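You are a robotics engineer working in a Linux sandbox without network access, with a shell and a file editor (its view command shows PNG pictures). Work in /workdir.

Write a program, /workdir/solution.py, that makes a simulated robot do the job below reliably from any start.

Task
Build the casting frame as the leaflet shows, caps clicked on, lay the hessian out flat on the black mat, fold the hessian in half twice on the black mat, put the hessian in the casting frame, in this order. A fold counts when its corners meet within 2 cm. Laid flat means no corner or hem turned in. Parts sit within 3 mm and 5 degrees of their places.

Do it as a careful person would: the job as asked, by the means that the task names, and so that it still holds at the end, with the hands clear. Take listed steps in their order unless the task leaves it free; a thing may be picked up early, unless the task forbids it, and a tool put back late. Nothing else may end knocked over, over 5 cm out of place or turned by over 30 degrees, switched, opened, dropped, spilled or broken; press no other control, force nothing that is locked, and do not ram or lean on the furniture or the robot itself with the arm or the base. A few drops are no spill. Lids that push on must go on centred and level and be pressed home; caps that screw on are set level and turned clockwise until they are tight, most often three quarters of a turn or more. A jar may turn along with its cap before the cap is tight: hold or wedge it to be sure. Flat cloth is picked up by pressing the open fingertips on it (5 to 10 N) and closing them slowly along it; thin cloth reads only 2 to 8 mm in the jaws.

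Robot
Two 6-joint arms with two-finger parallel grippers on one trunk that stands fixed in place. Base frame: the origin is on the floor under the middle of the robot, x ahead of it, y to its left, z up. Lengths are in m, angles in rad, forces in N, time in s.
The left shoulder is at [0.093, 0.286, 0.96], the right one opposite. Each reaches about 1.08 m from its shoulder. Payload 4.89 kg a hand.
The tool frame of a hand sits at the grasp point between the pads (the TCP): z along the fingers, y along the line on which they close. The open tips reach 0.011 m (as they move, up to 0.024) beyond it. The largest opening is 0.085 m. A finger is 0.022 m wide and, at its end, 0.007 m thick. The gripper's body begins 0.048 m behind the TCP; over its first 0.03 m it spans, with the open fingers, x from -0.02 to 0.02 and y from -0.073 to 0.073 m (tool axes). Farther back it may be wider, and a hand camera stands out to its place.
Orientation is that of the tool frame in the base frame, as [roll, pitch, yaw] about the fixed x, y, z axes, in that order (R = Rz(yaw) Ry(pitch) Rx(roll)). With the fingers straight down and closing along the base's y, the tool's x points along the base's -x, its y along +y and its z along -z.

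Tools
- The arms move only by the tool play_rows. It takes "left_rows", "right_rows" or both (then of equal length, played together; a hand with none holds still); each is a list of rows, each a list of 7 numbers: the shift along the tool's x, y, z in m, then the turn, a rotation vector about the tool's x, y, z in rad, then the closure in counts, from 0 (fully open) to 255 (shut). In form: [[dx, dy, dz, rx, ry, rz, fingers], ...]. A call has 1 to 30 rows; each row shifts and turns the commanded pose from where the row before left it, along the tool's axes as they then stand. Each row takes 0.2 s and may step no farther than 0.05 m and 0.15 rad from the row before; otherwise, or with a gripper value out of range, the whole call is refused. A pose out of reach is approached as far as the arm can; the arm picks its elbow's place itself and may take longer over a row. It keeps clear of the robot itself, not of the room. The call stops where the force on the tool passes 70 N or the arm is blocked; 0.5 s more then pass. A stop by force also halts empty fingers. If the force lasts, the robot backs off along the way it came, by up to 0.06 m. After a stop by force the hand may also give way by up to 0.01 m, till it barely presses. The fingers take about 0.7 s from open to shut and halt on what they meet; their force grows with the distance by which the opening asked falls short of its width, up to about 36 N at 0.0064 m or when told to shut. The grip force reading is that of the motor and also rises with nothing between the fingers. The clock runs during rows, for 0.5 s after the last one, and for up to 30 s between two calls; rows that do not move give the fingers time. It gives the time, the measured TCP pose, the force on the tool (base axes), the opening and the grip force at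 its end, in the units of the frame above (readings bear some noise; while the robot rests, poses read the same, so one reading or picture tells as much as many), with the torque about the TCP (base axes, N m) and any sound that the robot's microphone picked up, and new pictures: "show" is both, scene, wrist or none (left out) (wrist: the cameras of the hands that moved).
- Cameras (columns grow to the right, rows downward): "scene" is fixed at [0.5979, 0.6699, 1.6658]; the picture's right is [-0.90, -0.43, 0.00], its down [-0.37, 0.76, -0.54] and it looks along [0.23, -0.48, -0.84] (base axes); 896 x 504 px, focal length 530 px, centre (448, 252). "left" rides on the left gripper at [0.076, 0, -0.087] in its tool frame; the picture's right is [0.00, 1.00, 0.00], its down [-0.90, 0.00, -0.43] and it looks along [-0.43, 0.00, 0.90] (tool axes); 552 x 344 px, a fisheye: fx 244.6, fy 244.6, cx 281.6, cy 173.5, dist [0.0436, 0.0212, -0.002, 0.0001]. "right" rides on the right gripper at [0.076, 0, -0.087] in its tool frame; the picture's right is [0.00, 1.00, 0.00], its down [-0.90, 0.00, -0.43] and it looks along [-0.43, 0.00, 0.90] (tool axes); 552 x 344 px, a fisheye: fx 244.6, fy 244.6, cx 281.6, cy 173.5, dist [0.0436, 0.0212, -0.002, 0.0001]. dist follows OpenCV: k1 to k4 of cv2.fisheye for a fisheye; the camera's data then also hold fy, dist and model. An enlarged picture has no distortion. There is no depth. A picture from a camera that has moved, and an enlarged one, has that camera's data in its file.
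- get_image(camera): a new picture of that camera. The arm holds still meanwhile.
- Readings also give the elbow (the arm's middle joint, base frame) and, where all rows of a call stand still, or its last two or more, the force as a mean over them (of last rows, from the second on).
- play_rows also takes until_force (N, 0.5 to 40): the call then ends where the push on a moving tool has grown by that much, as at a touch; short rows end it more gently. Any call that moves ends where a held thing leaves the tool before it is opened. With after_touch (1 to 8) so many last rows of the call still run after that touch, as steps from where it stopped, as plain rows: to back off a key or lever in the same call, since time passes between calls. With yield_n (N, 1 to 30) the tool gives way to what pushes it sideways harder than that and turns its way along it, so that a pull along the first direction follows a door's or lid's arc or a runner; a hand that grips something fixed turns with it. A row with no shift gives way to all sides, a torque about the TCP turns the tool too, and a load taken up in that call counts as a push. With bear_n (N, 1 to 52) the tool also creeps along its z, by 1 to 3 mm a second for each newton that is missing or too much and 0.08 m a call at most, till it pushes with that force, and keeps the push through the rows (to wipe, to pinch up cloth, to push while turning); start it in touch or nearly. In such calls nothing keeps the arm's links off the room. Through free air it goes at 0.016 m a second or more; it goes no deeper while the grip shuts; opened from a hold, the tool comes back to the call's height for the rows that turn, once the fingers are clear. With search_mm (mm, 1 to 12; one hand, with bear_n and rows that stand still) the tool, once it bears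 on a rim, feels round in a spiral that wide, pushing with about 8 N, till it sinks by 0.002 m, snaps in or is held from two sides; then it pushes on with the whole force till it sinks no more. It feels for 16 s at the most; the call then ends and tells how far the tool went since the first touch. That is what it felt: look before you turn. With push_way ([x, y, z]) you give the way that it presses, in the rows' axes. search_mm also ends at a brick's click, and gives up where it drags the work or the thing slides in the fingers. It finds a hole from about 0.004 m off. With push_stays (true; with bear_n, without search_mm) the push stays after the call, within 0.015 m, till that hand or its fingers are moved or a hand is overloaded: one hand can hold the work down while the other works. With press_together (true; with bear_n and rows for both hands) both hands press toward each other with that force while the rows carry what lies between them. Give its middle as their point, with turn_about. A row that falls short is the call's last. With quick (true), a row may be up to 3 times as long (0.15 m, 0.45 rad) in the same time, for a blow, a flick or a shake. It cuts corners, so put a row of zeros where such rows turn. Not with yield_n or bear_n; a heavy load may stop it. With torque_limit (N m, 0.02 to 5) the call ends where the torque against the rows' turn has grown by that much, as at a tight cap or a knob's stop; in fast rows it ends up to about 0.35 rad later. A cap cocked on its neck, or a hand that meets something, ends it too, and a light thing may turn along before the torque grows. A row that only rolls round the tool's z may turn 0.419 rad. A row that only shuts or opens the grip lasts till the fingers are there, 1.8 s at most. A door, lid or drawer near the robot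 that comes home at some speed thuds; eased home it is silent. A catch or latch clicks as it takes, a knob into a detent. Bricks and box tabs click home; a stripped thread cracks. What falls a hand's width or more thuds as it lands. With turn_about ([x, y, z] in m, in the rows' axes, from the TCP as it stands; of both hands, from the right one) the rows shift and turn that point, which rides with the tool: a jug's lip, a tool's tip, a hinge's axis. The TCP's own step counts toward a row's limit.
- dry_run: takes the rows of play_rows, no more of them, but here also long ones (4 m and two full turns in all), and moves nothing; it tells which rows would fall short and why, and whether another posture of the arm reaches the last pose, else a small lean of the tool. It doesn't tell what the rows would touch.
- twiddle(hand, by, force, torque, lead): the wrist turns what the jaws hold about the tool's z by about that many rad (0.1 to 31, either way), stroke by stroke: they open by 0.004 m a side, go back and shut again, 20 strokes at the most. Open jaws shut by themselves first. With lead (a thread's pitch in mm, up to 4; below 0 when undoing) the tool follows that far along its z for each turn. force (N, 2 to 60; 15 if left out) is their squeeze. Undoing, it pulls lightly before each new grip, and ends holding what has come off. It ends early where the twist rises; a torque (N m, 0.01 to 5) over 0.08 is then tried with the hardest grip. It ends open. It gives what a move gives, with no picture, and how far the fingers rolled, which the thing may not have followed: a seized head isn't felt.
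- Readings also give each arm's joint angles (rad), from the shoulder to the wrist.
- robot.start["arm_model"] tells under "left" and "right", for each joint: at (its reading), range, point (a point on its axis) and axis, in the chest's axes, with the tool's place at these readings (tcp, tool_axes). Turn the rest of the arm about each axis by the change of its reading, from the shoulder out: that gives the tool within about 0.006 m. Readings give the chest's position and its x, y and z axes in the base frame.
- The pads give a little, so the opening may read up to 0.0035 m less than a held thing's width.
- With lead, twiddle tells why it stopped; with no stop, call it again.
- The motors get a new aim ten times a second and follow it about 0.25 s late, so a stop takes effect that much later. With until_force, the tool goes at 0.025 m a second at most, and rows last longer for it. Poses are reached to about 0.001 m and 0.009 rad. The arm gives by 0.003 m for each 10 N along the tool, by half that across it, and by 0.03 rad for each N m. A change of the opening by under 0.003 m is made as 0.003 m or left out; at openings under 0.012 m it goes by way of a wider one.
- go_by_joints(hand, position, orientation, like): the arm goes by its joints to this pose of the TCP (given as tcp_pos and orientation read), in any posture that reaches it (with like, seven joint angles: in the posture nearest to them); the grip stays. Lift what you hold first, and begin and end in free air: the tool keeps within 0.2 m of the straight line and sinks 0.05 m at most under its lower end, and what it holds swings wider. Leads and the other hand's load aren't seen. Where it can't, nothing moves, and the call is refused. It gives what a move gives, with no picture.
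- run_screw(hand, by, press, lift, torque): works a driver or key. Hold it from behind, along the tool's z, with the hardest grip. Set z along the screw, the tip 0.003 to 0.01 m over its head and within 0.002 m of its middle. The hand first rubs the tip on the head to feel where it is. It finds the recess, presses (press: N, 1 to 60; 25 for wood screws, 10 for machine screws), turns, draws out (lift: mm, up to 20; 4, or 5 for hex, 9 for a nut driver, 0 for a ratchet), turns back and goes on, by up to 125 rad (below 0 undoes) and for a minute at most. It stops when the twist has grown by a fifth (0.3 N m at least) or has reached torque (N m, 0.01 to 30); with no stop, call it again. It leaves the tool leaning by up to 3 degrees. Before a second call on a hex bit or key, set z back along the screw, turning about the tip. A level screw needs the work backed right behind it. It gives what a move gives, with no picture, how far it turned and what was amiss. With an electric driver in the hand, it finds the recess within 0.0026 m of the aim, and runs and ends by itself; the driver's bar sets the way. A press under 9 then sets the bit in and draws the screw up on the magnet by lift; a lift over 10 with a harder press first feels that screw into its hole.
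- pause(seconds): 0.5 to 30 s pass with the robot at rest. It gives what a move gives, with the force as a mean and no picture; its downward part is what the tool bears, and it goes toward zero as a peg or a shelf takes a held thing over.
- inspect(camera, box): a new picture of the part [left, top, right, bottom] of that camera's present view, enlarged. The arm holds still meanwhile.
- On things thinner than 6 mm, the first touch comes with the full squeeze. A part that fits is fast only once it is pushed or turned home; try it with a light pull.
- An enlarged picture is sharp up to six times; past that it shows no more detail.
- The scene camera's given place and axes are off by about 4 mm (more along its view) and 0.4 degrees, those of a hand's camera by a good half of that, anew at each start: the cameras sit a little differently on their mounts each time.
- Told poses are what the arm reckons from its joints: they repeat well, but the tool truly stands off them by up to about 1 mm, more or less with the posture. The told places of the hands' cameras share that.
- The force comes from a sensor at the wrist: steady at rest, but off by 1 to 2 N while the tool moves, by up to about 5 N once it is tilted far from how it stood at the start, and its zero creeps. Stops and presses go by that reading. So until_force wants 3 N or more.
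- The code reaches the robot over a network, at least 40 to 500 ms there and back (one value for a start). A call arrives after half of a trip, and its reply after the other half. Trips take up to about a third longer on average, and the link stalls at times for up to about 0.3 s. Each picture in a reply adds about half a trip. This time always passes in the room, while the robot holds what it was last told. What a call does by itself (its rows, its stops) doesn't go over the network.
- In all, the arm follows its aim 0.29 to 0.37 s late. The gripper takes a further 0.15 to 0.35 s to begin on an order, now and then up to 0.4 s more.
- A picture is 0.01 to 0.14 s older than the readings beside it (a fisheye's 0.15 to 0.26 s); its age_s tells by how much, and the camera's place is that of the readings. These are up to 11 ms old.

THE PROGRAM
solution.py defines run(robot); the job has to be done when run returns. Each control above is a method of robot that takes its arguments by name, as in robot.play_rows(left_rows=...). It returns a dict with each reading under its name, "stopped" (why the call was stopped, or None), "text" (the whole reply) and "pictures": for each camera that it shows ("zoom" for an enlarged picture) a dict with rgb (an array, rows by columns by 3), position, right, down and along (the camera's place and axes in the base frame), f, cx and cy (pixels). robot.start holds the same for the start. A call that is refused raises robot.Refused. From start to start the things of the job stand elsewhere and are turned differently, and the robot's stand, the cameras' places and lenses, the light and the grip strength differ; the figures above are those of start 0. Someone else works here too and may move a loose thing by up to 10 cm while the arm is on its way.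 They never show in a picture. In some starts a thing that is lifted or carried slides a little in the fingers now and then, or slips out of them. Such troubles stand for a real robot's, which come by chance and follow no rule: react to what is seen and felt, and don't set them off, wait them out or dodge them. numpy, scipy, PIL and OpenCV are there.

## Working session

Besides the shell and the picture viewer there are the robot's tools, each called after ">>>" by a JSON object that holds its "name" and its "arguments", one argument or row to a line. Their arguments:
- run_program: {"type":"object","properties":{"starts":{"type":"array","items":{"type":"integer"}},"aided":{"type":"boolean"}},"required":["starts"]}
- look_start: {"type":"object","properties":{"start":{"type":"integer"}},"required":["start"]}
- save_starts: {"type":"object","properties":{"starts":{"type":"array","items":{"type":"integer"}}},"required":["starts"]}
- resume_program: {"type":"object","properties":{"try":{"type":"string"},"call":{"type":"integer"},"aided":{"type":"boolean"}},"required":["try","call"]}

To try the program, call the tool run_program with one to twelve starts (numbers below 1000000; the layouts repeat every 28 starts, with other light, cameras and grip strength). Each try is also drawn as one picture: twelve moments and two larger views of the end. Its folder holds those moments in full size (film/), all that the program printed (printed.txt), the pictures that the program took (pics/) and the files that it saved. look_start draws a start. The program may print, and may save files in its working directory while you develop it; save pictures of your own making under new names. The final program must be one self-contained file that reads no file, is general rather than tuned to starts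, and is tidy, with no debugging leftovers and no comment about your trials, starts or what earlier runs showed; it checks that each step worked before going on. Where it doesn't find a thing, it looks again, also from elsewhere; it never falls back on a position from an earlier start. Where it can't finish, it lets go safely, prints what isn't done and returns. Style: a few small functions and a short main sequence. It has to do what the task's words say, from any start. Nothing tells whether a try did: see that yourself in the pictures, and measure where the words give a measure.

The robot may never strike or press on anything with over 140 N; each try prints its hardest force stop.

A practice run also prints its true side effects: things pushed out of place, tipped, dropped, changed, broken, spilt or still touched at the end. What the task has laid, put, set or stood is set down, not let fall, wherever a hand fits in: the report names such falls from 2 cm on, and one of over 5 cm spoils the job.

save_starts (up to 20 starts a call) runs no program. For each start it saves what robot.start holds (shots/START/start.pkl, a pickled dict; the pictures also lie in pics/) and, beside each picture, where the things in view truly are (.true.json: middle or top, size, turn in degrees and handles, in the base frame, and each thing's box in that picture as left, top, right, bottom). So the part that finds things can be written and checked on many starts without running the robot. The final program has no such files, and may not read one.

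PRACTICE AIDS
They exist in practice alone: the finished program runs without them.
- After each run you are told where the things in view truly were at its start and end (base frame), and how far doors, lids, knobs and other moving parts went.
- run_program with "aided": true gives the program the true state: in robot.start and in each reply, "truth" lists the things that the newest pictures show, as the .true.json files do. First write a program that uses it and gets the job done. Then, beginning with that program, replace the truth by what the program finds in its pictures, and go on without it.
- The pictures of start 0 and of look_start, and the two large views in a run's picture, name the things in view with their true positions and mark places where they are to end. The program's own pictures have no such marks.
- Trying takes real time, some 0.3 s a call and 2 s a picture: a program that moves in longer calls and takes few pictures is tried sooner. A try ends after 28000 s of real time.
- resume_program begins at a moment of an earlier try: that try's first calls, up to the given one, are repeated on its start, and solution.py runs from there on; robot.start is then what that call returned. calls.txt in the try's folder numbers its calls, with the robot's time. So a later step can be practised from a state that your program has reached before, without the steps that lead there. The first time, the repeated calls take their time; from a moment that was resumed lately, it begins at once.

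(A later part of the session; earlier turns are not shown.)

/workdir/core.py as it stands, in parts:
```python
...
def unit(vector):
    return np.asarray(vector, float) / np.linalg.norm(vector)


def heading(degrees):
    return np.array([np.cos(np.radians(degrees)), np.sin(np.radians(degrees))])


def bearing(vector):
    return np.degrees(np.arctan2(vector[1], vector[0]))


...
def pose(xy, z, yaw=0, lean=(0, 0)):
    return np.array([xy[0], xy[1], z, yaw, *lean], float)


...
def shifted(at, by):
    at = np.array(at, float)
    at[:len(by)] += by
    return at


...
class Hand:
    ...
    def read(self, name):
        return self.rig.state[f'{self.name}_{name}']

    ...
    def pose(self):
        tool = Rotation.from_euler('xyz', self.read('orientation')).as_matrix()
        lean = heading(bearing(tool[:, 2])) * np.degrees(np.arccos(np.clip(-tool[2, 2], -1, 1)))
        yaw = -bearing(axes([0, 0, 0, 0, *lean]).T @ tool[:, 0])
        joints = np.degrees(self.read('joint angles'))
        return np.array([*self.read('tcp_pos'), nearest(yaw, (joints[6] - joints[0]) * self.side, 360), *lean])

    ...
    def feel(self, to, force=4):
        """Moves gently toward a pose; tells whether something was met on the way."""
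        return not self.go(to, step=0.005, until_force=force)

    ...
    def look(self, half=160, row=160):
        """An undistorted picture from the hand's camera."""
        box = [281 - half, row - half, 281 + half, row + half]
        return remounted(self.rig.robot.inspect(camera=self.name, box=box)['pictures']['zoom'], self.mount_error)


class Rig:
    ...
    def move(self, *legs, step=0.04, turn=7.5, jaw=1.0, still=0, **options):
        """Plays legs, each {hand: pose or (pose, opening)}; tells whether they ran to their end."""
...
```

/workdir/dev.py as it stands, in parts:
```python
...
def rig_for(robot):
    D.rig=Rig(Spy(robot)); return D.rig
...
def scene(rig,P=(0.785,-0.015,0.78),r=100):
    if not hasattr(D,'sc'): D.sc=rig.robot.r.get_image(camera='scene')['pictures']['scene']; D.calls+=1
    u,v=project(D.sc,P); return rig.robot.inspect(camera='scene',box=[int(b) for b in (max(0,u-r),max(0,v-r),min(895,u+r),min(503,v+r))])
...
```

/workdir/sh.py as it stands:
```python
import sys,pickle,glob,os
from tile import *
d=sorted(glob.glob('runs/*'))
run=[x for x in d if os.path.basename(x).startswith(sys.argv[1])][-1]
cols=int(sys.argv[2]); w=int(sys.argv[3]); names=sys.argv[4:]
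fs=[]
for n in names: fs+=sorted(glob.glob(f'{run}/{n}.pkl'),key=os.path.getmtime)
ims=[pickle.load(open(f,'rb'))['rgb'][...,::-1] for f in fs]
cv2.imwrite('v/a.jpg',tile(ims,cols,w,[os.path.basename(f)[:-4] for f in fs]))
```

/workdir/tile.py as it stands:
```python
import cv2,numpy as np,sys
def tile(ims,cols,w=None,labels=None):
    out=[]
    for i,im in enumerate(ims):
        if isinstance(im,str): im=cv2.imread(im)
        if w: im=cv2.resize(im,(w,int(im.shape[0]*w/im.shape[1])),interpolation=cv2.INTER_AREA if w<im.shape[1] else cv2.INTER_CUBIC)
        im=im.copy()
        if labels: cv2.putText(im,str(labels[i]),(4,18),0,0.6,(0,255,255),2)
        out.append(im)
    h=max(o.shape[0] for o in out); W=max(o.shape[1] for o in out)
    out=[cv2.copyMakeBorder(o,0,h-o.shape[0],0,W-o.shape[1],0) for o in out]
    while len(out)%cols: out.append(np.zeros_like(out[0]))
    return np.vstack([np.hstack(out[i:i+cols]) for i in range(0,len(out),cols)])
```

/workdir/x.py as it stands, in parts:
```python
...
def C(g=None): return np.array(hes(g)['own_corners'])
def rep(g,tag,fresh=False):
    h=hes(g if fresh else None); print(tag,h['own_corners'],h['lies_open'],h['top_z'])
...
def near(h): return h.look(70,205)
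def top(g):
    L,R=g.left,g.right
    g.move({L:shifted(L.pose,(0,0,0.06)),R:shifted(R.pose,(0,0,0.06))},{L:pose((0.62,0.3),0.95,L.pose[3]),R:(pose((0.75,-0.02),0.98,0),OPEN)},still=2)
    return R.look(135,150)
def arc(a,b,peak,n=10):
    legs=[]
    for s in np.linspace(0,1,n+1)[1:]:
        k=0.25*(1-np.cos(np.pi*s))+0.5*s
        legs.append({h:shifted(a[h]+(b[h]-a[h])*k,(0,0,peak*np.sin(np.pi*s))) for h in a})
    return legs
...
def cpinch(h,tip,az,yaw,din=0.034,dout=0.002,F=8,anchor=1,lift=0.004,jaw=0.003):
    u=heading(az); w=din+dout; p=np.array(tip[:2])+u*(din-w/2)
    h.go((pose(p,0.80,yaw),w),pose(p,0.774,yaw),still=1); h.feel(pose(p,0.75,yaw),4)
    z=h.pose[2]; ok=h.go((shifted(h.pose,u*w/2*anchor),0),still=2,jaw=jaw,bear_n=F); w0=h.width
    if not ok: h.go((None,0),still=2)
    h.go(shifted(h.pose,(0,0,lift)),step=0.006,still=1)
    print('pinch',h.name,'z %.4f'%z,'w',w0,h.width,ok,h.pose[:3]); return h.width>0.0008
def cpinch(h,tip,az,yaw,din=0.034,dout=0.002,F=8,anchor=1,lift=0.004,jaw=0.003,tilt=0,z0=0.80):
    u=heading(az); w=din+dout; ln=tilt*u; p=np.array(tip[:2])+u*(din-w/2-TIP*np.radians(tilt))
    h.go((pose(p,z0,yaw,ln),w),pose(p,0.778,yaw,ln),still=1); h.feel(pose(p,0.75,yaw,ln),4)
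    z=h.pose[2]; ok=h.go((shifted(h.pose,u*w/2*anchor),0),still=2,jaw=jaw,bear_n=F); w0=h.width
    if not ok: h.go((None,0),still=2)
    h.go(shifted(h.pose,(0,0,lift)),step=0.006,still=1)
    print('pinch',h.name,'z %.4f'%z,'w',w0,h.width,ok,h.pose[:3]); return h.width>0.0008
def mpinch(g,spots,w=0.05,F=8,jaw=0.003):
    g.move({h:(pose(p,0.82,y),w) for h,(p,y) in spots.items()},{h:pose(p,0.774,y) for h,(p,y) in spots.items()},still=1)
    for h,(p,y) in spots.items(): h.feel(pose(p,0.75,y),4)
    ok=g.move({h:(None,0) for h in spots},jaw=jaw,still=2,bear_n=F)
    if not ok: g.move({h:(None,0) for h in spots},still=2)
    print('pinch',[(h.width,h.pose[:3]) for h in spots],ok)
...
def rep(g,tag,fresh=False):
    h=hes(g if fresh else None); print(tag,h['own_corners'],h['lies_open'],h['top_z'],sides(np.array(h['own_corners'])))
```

>>> {"name": "resume_program", "arguments": {
  "try": "038_start10",
  "call": 32,
  "aided": true
}}

```text
start 10: the program ran to its end; ended at 99 s after 23 calls; force stops 0; side effects: none; picture: runs/039_start10/film.png
truly, at the start (base frame, m): long fence middle [0.953, 0.342, 0.758], turned -88.0 degrees; short fence middle [0.98, 0.02, 0.758], turned -90.0 degrees; long fence middle [1.017, 0.282, 0.758], turned -96.0 degrees; short fence middle [1.03, 0.02, 0.758], turned -90.0 degrees; pin cap middle [0.634, 0.468, 0.749], turned 38.0 degrees; pin cap middle [0.753, 0.497, 0.749], turned 8.0 degrees; pin cap middle [0.811, 0.475, 0.749], turned 1.0 degrees; pin cap middle [0.893, 0.449, 0.749], turned -10.0 degrees; hessian middle [0.782, -0.016, 0.759], its own corners [[0.764, 0.093, 0.743], [0.796, -0.004, 0.743], [0.867, -0.114, 0.743], [0.679, -0.031, 0.743]], 35% lying open; black mat top [0.785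, -0.015, 0.742], turned -90.0 degrees; casting frame top [0.77, 0.305, 0.761], turned -90.0 degrees; red peg middle [0.79, -0.26, 0.748], turned -95.0 degrees; yellow peg middle [0.85, -0.26, 0.748], turned -86.0 degrees
truly, at the end (base frame, m): long fence middle [0.953, 0.342, 0.758], turned -88.0 degrees; short fence middle [0.98, 0.02, 0.758], turned -90.0 degrees; long fence middle [1.017, 0.282, 0.758], turned -96.0 degrees; short fence middle [1.03, 0.02, 0.758], turned -90.0 degrees; pin cap middle [0.634, 0.468, 0.749], turned 38.0 degrees; pin cap middle [0.753, 0.497, 0.749], turned 8.0 degrees; pin cap middle [0.811, 0.475, 0.749], turned 1.0 degrees; pin cap middle [0.893, 0.449, 0.749], turned -10.0 degrees; hessian middle [0.778, -0.008, 0.745], its own corners [[0.841, 0.123, 0.744], [0.845, -0.129, 0.743], [0.836, -0.137, 0.743], [0.832, 0.118, 0.743]], 52% lying open; black mat top [0.785, -0.015, 0.742], turned -90.0 degrees; casting frame top [0.77, 0.305, 0.761], turned -90.0 degrees; red peg middle [0.79, -0.26, 0.748], turned -95.0 degrees; yellow peg middle [0.85, -0.26, 0.748], turned -86.0 degrees; blue tin middle [1.03, -0.17, 0.757], turned -90.0 degrees
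0.7663 0.7667
drag [[0.905, 0.124, 0.743], [0.91, -0.13, 0.743], [0.637, -0.14, 0.742], [0.634, 0.113, 0.743]] 1.0 0.751 [0.254 0.273 0.253 0.271]
smooth [[0.901, 0.127, 0.743], [0.907, -0.128, 0.743], [0.634, -0.138, 0.744], [0.631, 0.113, 0.743]] 1.0 0.75 [0.255 0.273 0.251 0.27 ]
pinch [(0.0024, array([0.7674, 0.0947, 0.7669])), (0.0024, array([ 0.7706, -0.1084,  0.767 ]))] True
pinched [[0.889, 0.124, 0.743], [0.891, -0.13, 0.743], [0.653, -0.141, 0.744], [0.648, 0.114, 0.743]] 0.89 0.76 [0.254 0.238 0.255 0.241]
hang [[0.84, 0.122, 0.756], [0.855, -0.13, 0.757], [0.835, -0.134, 0.758], [0.841, 0.116, 0.76]] 0.09 0.893 [0.252 0.02  0.25  0.007]
down [[0.841, 0.123, 0.744], [0.845, -0.129, 0.743], [0.836, -0.137, 0.743], [0.832, 0.118, 0.744]] 0.51 0.767 [0.252 0.012 0.255 0.01 ]
end [[0.841, 0.123, 0.744], [0.845, -0.129, 0.743], [0.836, -0.137, 0.743], [0.832, 0.118, 0.743]] 0.52 0.759 [0.252 0.012 0.255 0.01 ]
```

```bash
cd /workdir && cut -c1-150 runs/039*/log.txt; python3 sh.py 039 4 380 'p00[24-9]' 'p01*'; tail -1 runs/039*/calls.txt
```

```text
55 98.7 s inspect
```

View /workdir/v/a.jpg

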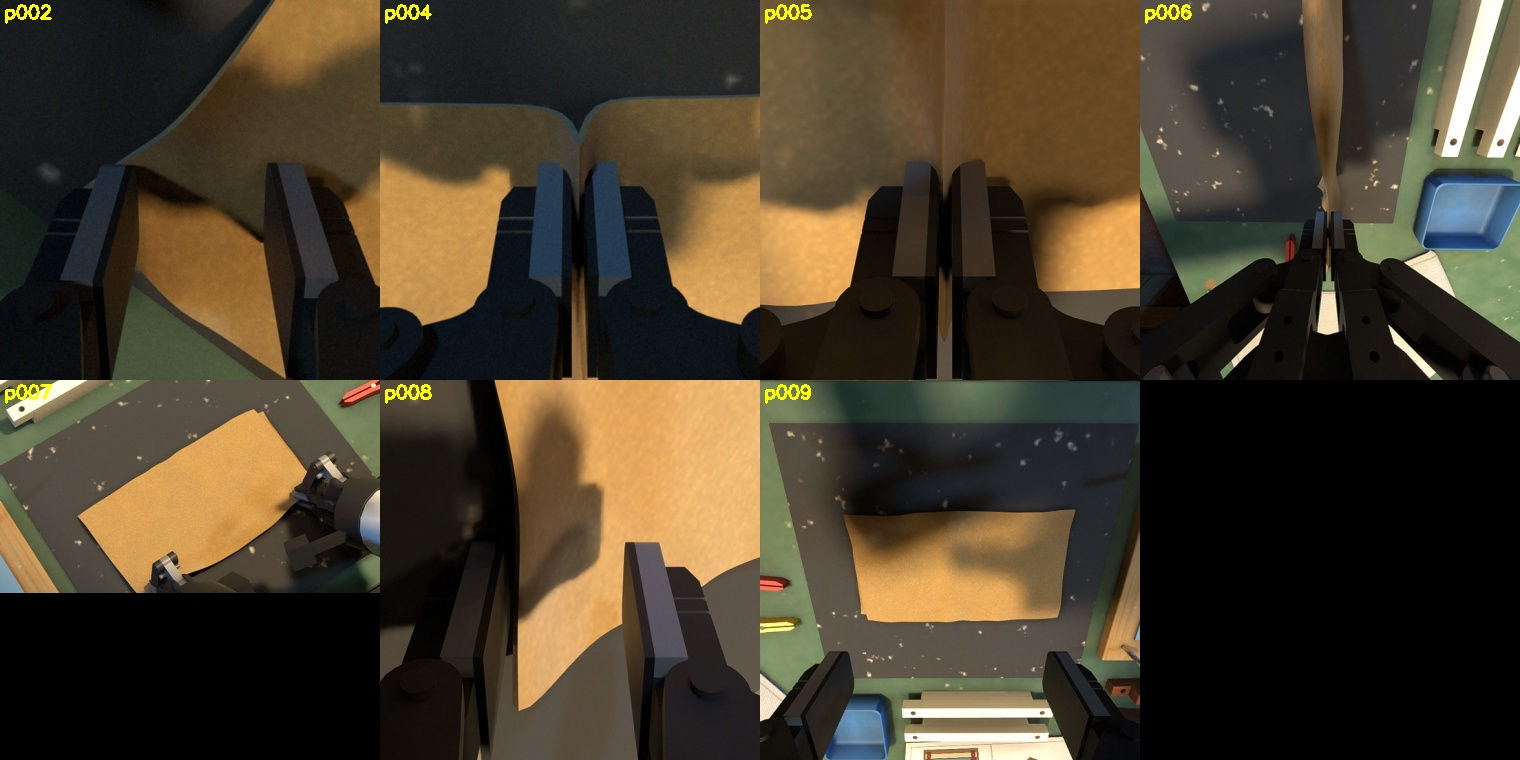

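```bash
cd /workdir && cat >> x.py <<'EOF'
def gaps(g):
    c=C(); print('  gaps',[(f'{i}{j}',int(1000*np.linalg.norm(c[i]-c[j]))) for i,j in itertools.combinations(range(4),2)])
EOF
cat > solution.py <<'EOF'
import sys; sys.path.insert(0,'/workdir')
from x import *
def run(robot):
    g=rig_for(robot); L,R=g.left,g.right
    din=0.038
    cpinch(R,(0.772,-0.136),90,0,din=din,dout=0.005,tilt=5); near(R); rep(g,'pinched')
    a={R:R.pose}; b={R:pose((R.pose[0],0.121-din+0.002),0.779,0)}; legs=arc(a,b,0.08)
    g.move(*legs,step=0.015,still=1); R.look(100,170); rep(g,'over'); print(R.pose)
    R.go((shifted(R.pose,(0,0.01)),0.02),still=2); R.look(100,170); rep(g,'open')
    R.go(shifted(R.pose,(0,0.018,0.002)),step=0.006,still=1); R.look(100,170); rep(g,'comb1')
    R.go(shifted(R.pose,(0,0.015,-0.003)),step=0.006,still=1); R.look(100,170); rep(g,'comb2')
    R.feel(shifted(R.pose,(0,0,-0.02)),5); print(R.pose)
    R.go(shifted(R.pose,(0,0,0.05)),(pose((0.80,0.05),0.88,0),OPEN),still=1); R.look(110,130); rep(g,'end'); gaps(g)
EOF
```

```text
(no output)
```

>>> {"name": "resume_program", "arguments": {
  "try": "039_start10",
  "call": 55,
  "aided": true
}}

```text
start 10: the program ran to its end; ended at 123 s after 16 calls; force stops 0; side effects: none; picture: runs/040_start10/film.png
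truly, at the start (base frame, m): long fence middle [0.953, 0.342, 0.758], turned -88.0 degrees; short fence middle [0.98, 0.02, 0.758], turned -90.0 degrees; long fence middle [1.017, 0.282, 0.758], turned -96.0 degrees; short fence middle [1.03, 0.02, 0.758], turned -90.0 degrees; pin cap middle [0.634, 0.468, 0.749], turned 38.0 degrees; pin cap middle [0.753, 0.497, 0.749], turned 8.0 degrees; pin cap middle [0.811, 0.475, 0.749], turned 1.0 degrees; pin cap middle [0.893, 0.449, 0.749], turned -10.0 degrees; hessian middle [0.782, -0.016, 0.759], its own corners [[0.764, 0.093, 0.743], [0.796, -0.004, 0.743], [0.867, -0.114, 0.743], [0.679, -0.031, 0.743]], 35% lying open; black mat top [0.785, -0.015, 0.742], turned -90.0 degrees; casting frame top [0.77, 0.305, 0.761], turned -90.0 degrees; red peg middle [0.79, -0.26, 0.748], turned -95.0 degrees; yellow peg middle [0.85, -0.26, 0.748], turned -86.0 degrees
truly, at the end (base frame, m): long fence middle [0.953, 0.342, 0.758], turned -88.0 degrees; short fence middle [0.98, 0.02, 0.758], turned -90.0 degrees; long fence middle [1.017, 0.282, 0.758], turned -96.0 degrees; short fence middle [1.03, 0.02, 0.758], turned -90.0 degrees; pin cap middle [0.634, 0.468, 0.749], turned 38.0 degrees; pin cap middle [0.753, 0.497, 0.749], turned 8.0 degrees; pin cap middle [0.811, 0.475, 0.749], turned 1.0 degrees; pin cap middle [0.893, 0.449, 0.749], turned -10.0 degrees; hessian middle [0.777, 0.056, 0.747], its own corners [[0.841, 0.123, 0.745], [0.841, 0.118, 0.749], [0.828, 0.105, 0.758], [0.832, 0.118, 0.743]], 27% lying open; black mat top [0.785, -0.015, 0.742], turned -90.0 degrees; casting frame top [0.77, 0.305, 0.761], turned -90.0 degrees; red peg middle [0.79, -0.26, 0.748], turned -95.0 degrees; blue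 tin middle [1.03, -0.17, 0.757], turned -90.0 degrees; yellow peg middle [0.85, -0.26, 0.748], turned -86.0 degrees; casting frame leaflet middle [1.165, 0.12, 0.873], turned -87.0 degrees
pinch right z 0.7655 w 0.0068 0.0032 True [ 0.773  -0.1015  0.7721]
pinched [[0.841, 0.123, 0.744], [0.827, -0.126, 0.743], [0.819, -0.126, 0.743], [0.832, 0.118, 0.743]] 0.48 0.77 [0.249 0.008 0.244 0.01 ]
over [[0.841, 0.123, 0.747], [0.827, 0.088, 0.783], [0.813, 0.086, 0.781], [0.832, 0.118, 0.745]] 0.27 0.787 [0.052 0.014 0.052 0.01 ]
[ 0.7726  0.0853  0.7768 -0.0222 -0.4012 -0.3203]
open [[0.841, 0.123, 0.746], [0.837, 0.116, 0.758], [0.819, 0.102, 0.762], [0.832, 0.118, 0.743]] 0.27 0.77 [0.014 0.023 0.028 0.011]
comb1 [[0.841, 0.123, 0.746], [0.839, 0.117, 0.753], [0.824, 0.104, 0.754], [0.832, 0.118, 0.743]] 0.27 0.763 [0.009 0.02  0.02  0.011]
comb2 [[0.841, 0.123, 0.743], [0.84, 0.117, 0.749], [0.824, 0.105, 0.756], [0.833, 0.118, 0.743]] 0.27 0.764 [0.009 0.021 0.02  0.009]
[ 0.7724  0.1286  0.7693 -0.0332 -0.2867 -0.3203]
end [[0.841, 0.123, 0.745], [0.841, 0.118, 0.749], [0.828, 0.105, 0.758], [0.832, 0.118, 0.743]] 0.27 0.763 [0.006 0.02  0.02  0.01 ]
  gaps [('01', 6), ('02', 25), ('03', 10), ('12', 20), ('13', 10), ('23', 20)]
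```

```bash
cd /workdir && cut -c1-150 runs/040*/log.txt; python3 sh.py 040 3 450 'p00[1-9]' 'p01*'; tail -1 runs/040*/calls.txt
```

```text
71 122.6 s inspect
```

View /workdir/v/a.jpg

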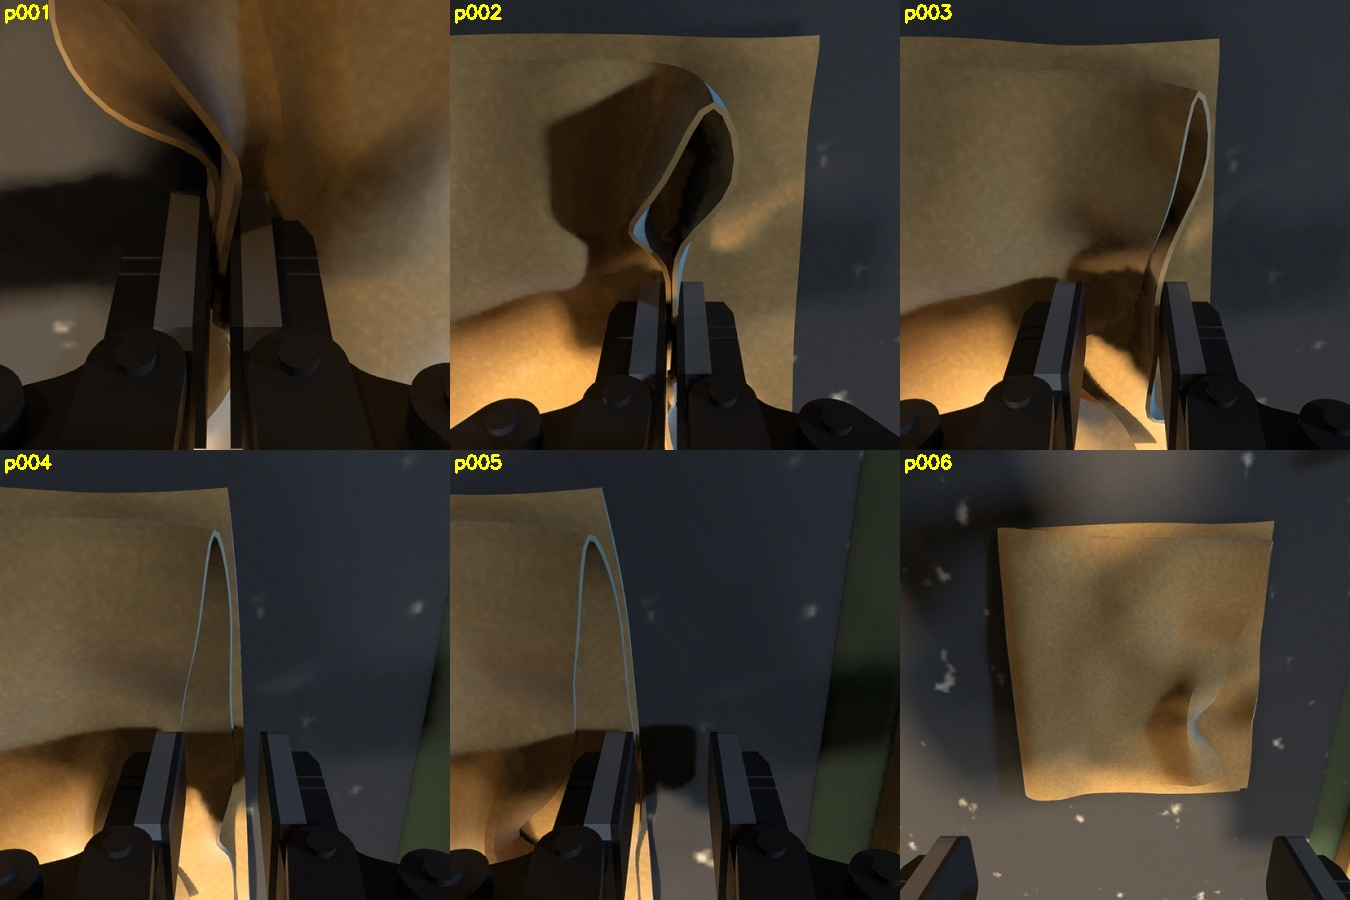

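```bash
cd /workdir && sed -n 33,42p runs/039*/calls.txt | cut -c1-60; cat >> x.py <<'EOF'
def diag(c): return np.round([np.linalg.norm(c[0]-c[2]),np.linalg.norm(c[1]-c[3])],4)
def fold1(g,c,bias=0.0,w=0.05,F=8,inset=0.025,look=True):
    L,R=g.left,g.right
    a,b=(c[0]+c[3])[:2]/2,(c[1]+c[2])[:2]/2; u=unit(a-b); yaw=bearing(u); v=heading(yaw-90)
    mpinch(g,{L:(a-inset*u+bias*v,yaw-180),R:(b+inset*u+bias*v,yaw-180)},w=w,F=F); near(L); d=C()-c; print('moved',d[:,0])
    s={L:L.pose,R:R.pose}
    at=lambda d,z,lean=0:{h:pose(s[h][:2]+d*v,z,s[h][3],-lean*v) for h in s}
    g.move(at(0,0.90),at(0.08,0.905),step=0.015,still=2)
    g.move(at(0.07,0.88),at(0.02,0.84,-10),at(-0.03,0.80,-25),at(-0.05,0.775,-35),at(-0.06,0.773,-35),step=0.015,still=1)
    g.move({h:(None,0.025) for h in s},still=2)
    g.move(at(-0.09,0.80,-35)); top(g); rep(g,'fold1'); c=C(); print('  e1',(c[0]-c[3])*1000,(c[1]-c[2])*1000)
EOF
cat > solution.py <<'EOF'
import sys; sys.path.insert(0,'/workdir')
from x import *
def run(robot):
    g=rig_for(robot); L,R=g.left,g.right
    c=C(g); print(diag(c)); u=unit(c[3,:2]-c[1,:2])
    sp={L:(c[3,:2]-0.03*u,-135),R:(c[1,:2]+0.03*u,45)}
    g.move({h:pose(h.pose,0.85,y) for h,(p,y) in sp.items()},{h:(pose(p,0.82,y),0.03) for h,(p,y) in sp.items()},{h:pose(p,0.772,y) for h,(p,y) in sp.items()},still=1)
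    g.move({h:None for h in sp},still=4,bear_n=6)
    for k in range(2):
        g.move({h:shifted(h.pose,0.006*h.side*u) for h in sp},step=0.003,bear_n=6); near(L); print(diag(C()),L.read('force'),R.read('force'))
    g.move({h:shifted(h.pose,(0,0,0.04)) for h in sp}); c=C(g); rep(g,'square'); print(diag(c))
    g.move({h:pose(h.pose,0.85,-90) for h in sp})
    fold1(g,c,0.004)
EOF
```

```text
33 55.3 s get_image
34 58.1 s play_rows
35 59.9 s play_rows
36 61.4 s play_rows
37 61.5 s inspect
38 62.7 s play_rows
39 62.8 s get_image
40 66.3 s play_rows
41 67.8 s play_rows
42 69.3 s play_rows
```

>>> {"name": "resume_program", "arguments": {
  "try": "039_start10",
  "call": 39,
  "aided": true
}}

```text
start 10: the program ran to its end; ended at 109 s after 21 calls; force stops 0; side effects: none; picture: runs/041_start10/film.png
truly, at the start (base frame, m): long fence middle [0.953, 0.342, 0.758], turned -88.0 degrees; short fence middle [0.98, 0.02, 0.758], turned -90.0 degrees; long fence middle [1.017, 0.282, 0.758], turned -96.0 degrees; short fence middle [1.03, 0.02, 0.758], turned -90.0 degrees; pin cap middle [0.634, 0.468, 0.749], turned 38.0 degrees; pin cap middle [0.753, 0.497, 0.749], turned 8.0 degrees; pin cap middle [0.811, 0.475, 0.749], turned 1.0 degrees; pin cap middle [0.893, 0.449, 0.749], turned -10.0 degrees; hessian middle [0.782, -0.016, 0.759], its own corners [[0.764, 0.093, 0.743], [0.796, -0.004, 0.743], [0.867, -0.114, 0.743], [0.679, -0.031, 0.743]], 35% lying open; black mat top [0.785, -0.015, 0.742], turned -90.0 degrees; casting frame top [0.77, 0.305, 0.761], turned -90.0 degrees; red peg middle [0.79, -0.26, 0.748], turned -95.0 degrees; yellow peg middle [0.85, -0.26, 0.748], turned -86.0 degrees
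truly, at the end (base frame, m): long fence middle [0.953, 0.342, 0.758], turned -88.0 degrees; short fence middle [0.98, 0.02, 0.758], turned -90.0 degrees; long fence middle [1.017, 0.282, 0.758], turned -96.0 degrees; short fence middle [1.03, 0.02, 0.758], turned -90.0 degrees; pin cap middle [0.634, 0.468, 0.749], turned 38.0 degrees; pin cap middle [0.753, 0.497, 0.749], turned 8.0 degrees; pin cap middle [0.811, 0.475, 0.749], turned 1.0 degrees; pin cap middle [0.893, 0.449, 0.749], turned -10.0 degrees; hessian middle [0.778, -0.002, 0.744], its own corners [[0.836, 0.128, 0.744], [0.849, -0.129, 0.744], [0.842, -0.125, 0.743], [0.827, 0.13, 0.744]], 50% lying open; black mat top [0.785, -0.015, 0.742], turned -90.0 degrees; casting frame top [0.77, 0.305, 0.761], turned -90.0 degrees; red peg middle [0.79, -0.26, 0.748], turned -95.0 degrees; yellow peg middle [0.85, -0.26, 0.748], turned -86.0 degrees; blue tin middle [1.03, -0.17, 0.757], turned -90.0 degrees
[0.3762 0.3664]
[0.3762 0.3701] [3.4, -3.1, 5.0] [-3.6, 2.9, 6.2]
[0.367  0.3807] [4.1, -3.7, 5.0] [-3.5, 3.3, 4.7]
square [[0.893, 0.126, 0.743], [0.906, -0.127, 0.743], [0.634, -0.13, 0.744], [0.625, 0.105, 0.753]] 0.97 0.782 [0.253 0.272 0.235 0.269]
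[0.3642 0.3645]
pinch [(0.0024, array([0.7636, 0.0908, 0.7668])), (0.0028, array([ 0.7721, -0.1031,  0.7671]))] True
moved [-0.01  -0.015  0.02   0.019]
fold1 [[0.836, 0.128, 0.744], [0.849, -0.129, 0.744], [0.842, -0.125, 0.743], [0.827, 0.13, 0.744]] 0.5 0.758 [0.257 0.008 0.255 0.009]
  e1 [ 9. -2.  0.] [ 7. -4.  1.]
```

```bash
cd /workdir && cat > solution.py <<'EOF'
import sys; sys.path.insert(0,'/workdir')
from x import *
def run(robot):
    g=rig_for(robot); L,R=g.left,g.right
    R.go(pose((0.62,-0.3),0.95,0)); L.go(pose((0.78,0.05),0.88,0)); L.look(110,130)
    cpinch(L,(0.777,-0.008),90,0,din=0.038,dout=0.008,tilt=7,z0=0.83); near(L); rep(g,'pinched'); gaps(g)
    s=L.pose
    L.go(pose((0.777,0.06),0.83),pose((0.777,0.08),0.90),pose((0.777,0.09),0.94),step=0.015,still=2); L.look(150,172); rep(g,'hang')
    L.go(pose((0.77,0.365),0.94),step=0.02,still=3); scene(g,(0.77,0.33,0.82),75)
    L.go(pose((0.77,0.365),0.895),pose((0.77,0.345),0.865),pose((0.77,0.31),0.825),pose((0.77,0.28),0.795),step=0.012,still=1); L.look(120,172); rep(g,'down')
    L.go((shifted(L.pose,(0,-0.015)),0.03),still=2); L.look(120,172)
    L.go(shifted(L.pose,(0,0,0.05)),(pose((0.79,0.305),0.90,0),OPEN),still=1); L.look(110,130); rep(g,'end'); gaps(g)
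EOF
```

```text
(no output)
```

>>> {"name": "resume_program", "arguments": {
  "try": "040_start10",
  "call": 71,
  "aided": true
}}

```text
start 10: the program ran to its end; ended at 155 s after 19 calls; force stops 0; side effects: none; picture: runs/042_start10/film.png
truly, at the start (base frame, m): long fence middle [0.953, 0.342, 0.758], turned -88.0 degrees; short fence middle [0.98, 0.02, 0.758], turned -90.0 degrees; long fence middle [1.017, 0.282, 0.758], turned -96.0 degrees; short fence middle [1.03, 0.02, 0.758], turned -90.0 degrees; pin cap middle [0.634, 0.468, 0.749], turned 38.0 degrees; pin cap middle [0.753, 0.497, 0.749], turned 8.0 degrees; pin cap middle [0.811, 0.475, 0.749], turned 1.0 degrees; pin cap middle [0.893, 0.449, 0.749], turned -10.0 degrees; hessian middle [0.782, -0.016, 0.759], its own corners [[0.764, 0.093, 0.743], [0.796, -0.004, 0.743], [0.867, -0.114, 0.743], [0.679, -0.031, 0.743]], 35% lying open; black mat top [0.785, -0.015, 0.742], turned -90.0 degrees; casting frame top [0.77, 0.305, 0.761], turned -90.0 degrees; red peg middle [0.79, -0.26, 0.748], turned -95.0 degrees; yellow peg middle [0.85, -0.26, 0.748], turned -86.0 degrees
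truly, at the end (base frame, m): long fence middle [0.953, 0.342, 0.758], turned -88.0 degrees; short fence middle [0.98, 0.02, 0.758], turned -90.0 degrees; long fence middle [1.017, 0.282, 0.758], turned -96.0 degrees; short fence middle [1.03, 0.02, 0.758], turned -90.0 degrees; pin cap middle [0.634, 0.468, 0.749], turned 38.0 degrees; pin cap middle [0.753, 0.497, 0.749], turned 8.0 degrees; pin cap middle [0.811, 0.475, 0.749], turned 1.0 degrees; pin cap middle [0.893, 0.449, 0.749], turned -10.0 degrees; hessian middle [0.756, 0.308, 0.777], its own corners [[0.784, 0.235, 0.762], [0.749, 0.279, 0.762], [0.837, 0.364, 0.762], [0.82, 0.375, 0.762]], 26% lying open; black mat top [0.785, -0.015, 0.742], turned -90.0 degrees; casting frame top [0.77, 0.305, 0.761], turned -90.0 degrees; red peg middle [0.79, -0.26, 0.748], turned -95.0 degrees; yellow peg middle [0.85, -0.26, 0.748], turned -86.0 degrees; grey t-shirt middle [0.894, -0.53, 0.742], its own corners (two of the hem, then the upper outer ends) [[0.634, -0.712, 0.742], [0.634, -0.348, 0.743], [1.021, -0.255, 0.743], [1.021, -0.805, 0.743]], the middle of its top edge [1.118, -0.53, 0.742], 100% lying open; casting frame leaflet middle [1.165, 0.12, 0.873], turned -87.0 degrees
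pinch left z 0.7660 w 0.002 0.002 True [0.7767 0.026  0.7679]
pinched [[0.845, 0.135, 0.743], [0.844, 0.131, 0.748], [0.836, 0.117, 0.751], [0.837, 0.128, 0.743]] 0.25 0.768 [0.006 0.016 0.014 0.011]
  gaps [('01', 6), ('02', 21), ('03', 10), ('12', 16), ('13', 9), ('23', 13)]
hang [[0.804, 0.112, 0.743], [0.804, 0.114, 0.744], [0.843, 0.088, 0.823], [0.832, 0.076, 0.788]] 0.13 0.93 [0.002 0.092 0.039 0.064]
down [[0.786, 0.236, 0.765], [0.749, 0.279, 0.762], [0.826, 0.366, 0.762], [0.82, 0.373, 0.762]] 0.24 0.81 [0.057 0.116 0.009 0.141]
end [[0.784, 0.235, 0.762], [0.749, 0.279, 0.762], [0.837, 0.364, 0.762], [0.82, 0.375, 0.762]] 0.26 0.812 [0.056 0.122 0.02  0.145]
  gaps [('01', 56), ('02', 139), ('03', 144), ('12', 122), ('13', 119), ('23', 20)]
```

```bash
cd /workdir && cut -c1-150 runs/042*/log.txt; python3 sh.py 042 3 430 'p00[2-9]' 'p01*'; tail -1 runs/042*/calls.txt
```

```text
90 155.1 s inspect
```

View /workdir/v/a.jpg

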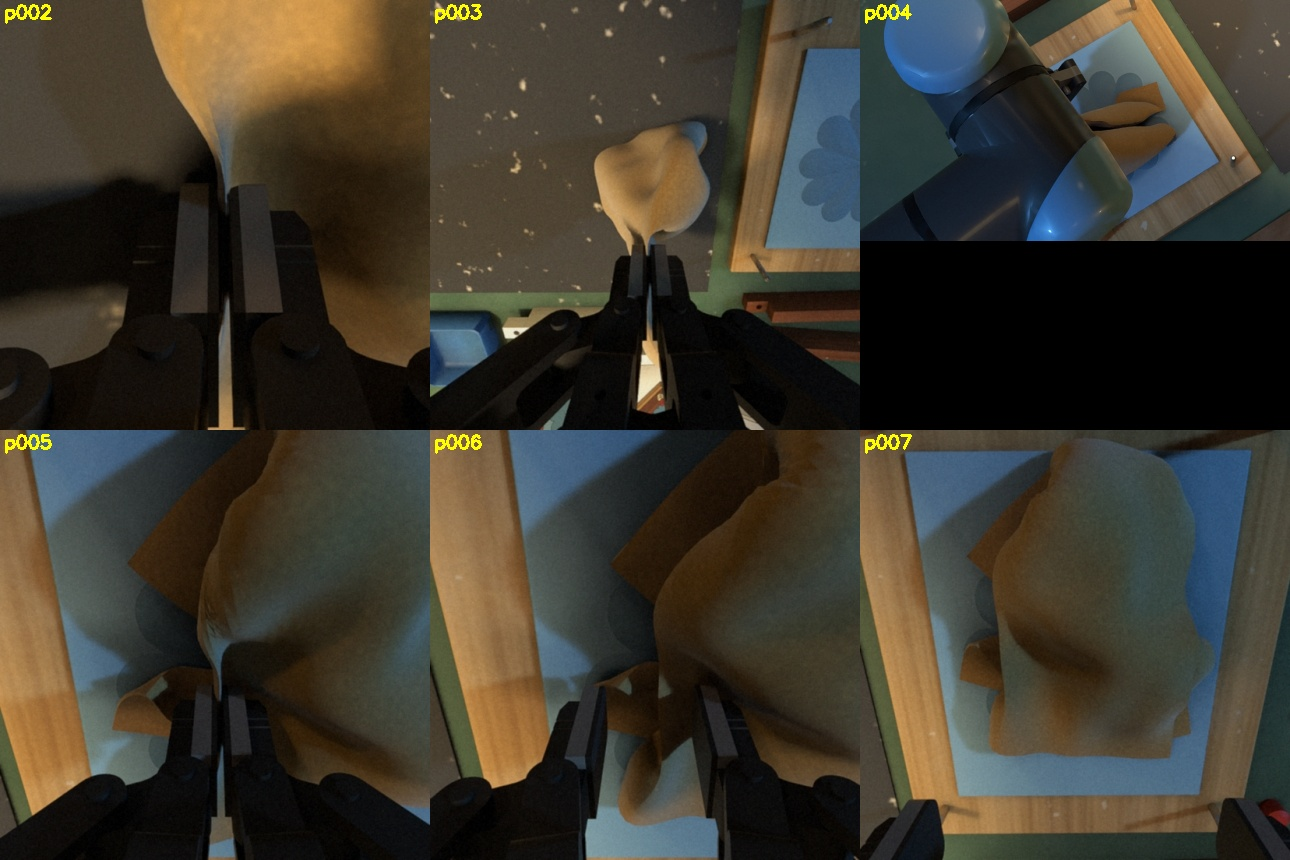

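```bash
cd /workdir && cat >> x.py <<'EOF'
def steps(g,h,tip,az,yaw,din,dout,tilt,F=8,n=4,d=0.009):
    u=heading(az); w=din+dout; ln=tilt*u; p=np.array(tip[:2])+u*(din-w/2-TIP*np.radians(tilt))
    h.go((pose(p,0.82,yaw,ln),w),pose(p,0.782,yaw,ln),still=1); h.feel(pose(p,0.75,yaw,ln),4); h.go(None,still=2,bear_n=F); near(h); print('touch',h.pose[2],h.read('ft_torque'))
    for k in range(n):
        dd=d if k<n-1 else h.opening
        h.go((shifted(h.pose,u*dd/2),h.opening-dd),jaw=0.003,bear_n=F); near(h); print(h.width,h.pose[2],h.read('force'),h.read('ft_torque'),C()[:,1:].ravel())
EOF
cat > solution.py <<'EOF'
import sys; sys.path.insert(0,'/workdir')
from x import *
def run(robot):
    g=rig_for(robot); L,R=g.left,g.right
    R.go(pose((0.62,-0.3),0.95,0)); L.go(pose((0.78,0.1),0.88,0))
    steps(g,L,(0.772,0.123),-90,0,0.042,0.004,4,n=5)
    L.go(pose((0.772,0.05),0.83),pose((0.772,0.03),0.90),step=0.015,still=2); L.look(150,172); rep(g,'hang'); gaps(g); print(L.width)
    L.go(pose((0.772,0.03),0.94),pose((0.77,0.245),0.94),step=0.02,still=3)
    L.go(pose((0.77,0.245),0.895),pose((0.77,0.265),0.865),pose((0.77,0.30),0.825),pose((0.77,0.33),0.795),step=0.012,still=1); L.look(120,172); rep(g,'down')
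    L.go((shifted(L.pose,(0,0.015)),0.03),still=2); L.look(120,172)
    L.go(shifted(L.pose,(0,0,0.05)),(pose((0.79,0.305),0.90,0),OPEN),still=1); L.look(110,130); rep(g,'end'); gaps(g)
EOF
```

```text
(no output)
```

>>> {"name": "resume_program", "arguments": {
  "try": "040_start10",
  "call": 71,
  "aided": true
}}

```text
start 10: the program ran to its end; ended at 159 s after 25 calls; force stops 0; side effects: none; picture: runs/043_start10/film.png
truly, at the start (base frame, m): long fence middle [0.953, 0.342, 0.758], turned -88.0 degrees; short fence middle [0.98, 0.02, 0.758], turned -90.0 degrees; long fence middle [1.017, 0.282, 0.758], turned -96.0 degrees; short fence middle [1.03, 0.02, 0.758], turned -90.0 degrees; pin cap middle [0.634, 0.468, 0.749], turned 38.0 degrees; pin cap middle [0.753, 0.497, 0.749], turned 8.0 degrees; pin cap middle [0.811, 0.475, 0.749], turned 1.0 degrees; pin cap middle [0.893, 0.449, 0.749], turned -10.0 degrees; hessian middle [0.782, -0.016, 0.759], its own corners [[0.764, 0.093, 0.743], [0.796, -0.004, 0.743], [0.867, -0.114, 0.743], [0.679, -0.031, 0.743]], 35% lying open; black mat top [0.785, -0.015, 0.742], turned -90.0 degrees; casting frame top [0.77, 0.305, 0.761], turned -90.0 degrees; red peg middle [0.79, -0.26, 0.748], turned -95.0 degrees; yellow peg middle [0.85, -0.26, 0.748], turned -86.0 degrees
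truly, at the end (base frame, m): long fence middle [0.953, 0.342, 0.758], turned -88.0 degrees; short fence middle [0.98, 0.02, 0.758], turned -90.0 degrees; long fence middle [1.017, 0.282, 0.758], turned -96.0 degrees; short fence middle [1.03, 0.02, 0.758], turned -90.0 degrees; pin cap middle [0.634, 0.468, 0.749], turned 38.0 degrees; pin cap middle [0.753, 0.497, 0.749], turned 8.0 degrees; pin cap middle [0.811, 0.475, 0.749], turned 1.0 degrees; pin cap middle [0.893, 0.449, 0.749], turned -10.0 degrees; hessian middle [0.772, 0.301, 0.766], its own corners [[0.836, 0.367, 0.762], [0.839, 0.365, 0.767], [0.827, 0.35, 0.789], [0.842, 0.337, 0.762]], 27% lying open; black mat top [0.785, -0.015, 0.742], turned -90.0 degrees; casting frame top [0.77, 0.305, 0.761], turned -90.0 degrees; red peg middle [0.79, -0.26, 0.748], turned -95.0 degrees; yellow peg middle [0.85, -0.26, 0.748], turned -86.0 degrees; grey t-shirt middle [0.894, -0.53, 0.742], its own corners (two of the hem, then the upper outer ends) [[0.634, -0.712, 0.742], [0.634, -0.348, 0.743], [1.021, -0.255, 0.743], [1.021, -0.805, 0.743]], the middle of its top edge [1.118, -0.53, 0.742], 100% lying open; casting frame leaflet middle [1.165, 0.12, 0.873], turned -87.0 degrees
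touch 0.7646 [0.13, 0.03, 0.05]
0.036 0.7658 [0.7, 2.7, 8.5] [0.02, 0.06, 0.02] [0.123 0.748 0.117 0.751 0.102 0.771 0.118 0.743]
0.0276 0.7666 [0.5, -1.1, 8.4] [-0.15, 0.07, -0.01] [0.124 0.749 0.118 0.753 0.097 0.779 0.117 0.744]
0.0188 0.7679 [0.6, 2.3, 8.4] [0.06, 0.1, -0.01] [0.123 0.756 0.117 0.759 0.101 0.777 0.113 0.75 ]
0.01 0.768 [0.3, 4.0, 8.5] [-0.09, 0.15, 0.03] [0.122 0.757 0.112 0.77  0.098 0.777 0.109 0.756]
0.0076 0.7683 [0.0, 3.4, 7.0] [0.04, 0.17, 0.05] [0.116 0.766 0.097 0.784 0.092 0.777 0.099 0.761]
hang [[0.823, 0.058, 0.874], [0.813, -0.004, 0.905], [0.814, -0.002, 0.895], [0.83, 0.094, 0.77]] 0.16 0.905 [0.07  0.01  0.158 0.11 ]
  gaps [('01', 70), ('02', 64), ('03', 110), ('12', 10), ('13', 167), ('23', 158)]
0.0064
down [[0.822, 0.356, 0.767], [0.821, 0.338, 0.812], [0.817, 0.327, 0.805], [0.835, 0.332, 0.776]] 0.24 0.812 [0.048 0.014 0.034 0.029]
end [[0.836, 0.367, 0.762], [0.839, 0.365, 0.767], [0.827, 0.35, 0.789], [0.842, 0.337, 0.762]] 0.27 0.789 [0.006 0.029 0.034 0.031]
  gaps [('01', 6), ('02', 33), ('03', 30), ('12', 29), ('13', 28), ('23', 33)]
```

```bash
cd /workdir && cut -c1-150 runs/043*/log.txt; python3 sh.py 043 5 320 'p00[1-9]' 'p01*'; tail -1 runs/043*/calls.txt
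```

```text
96 158.5 s inspect
```

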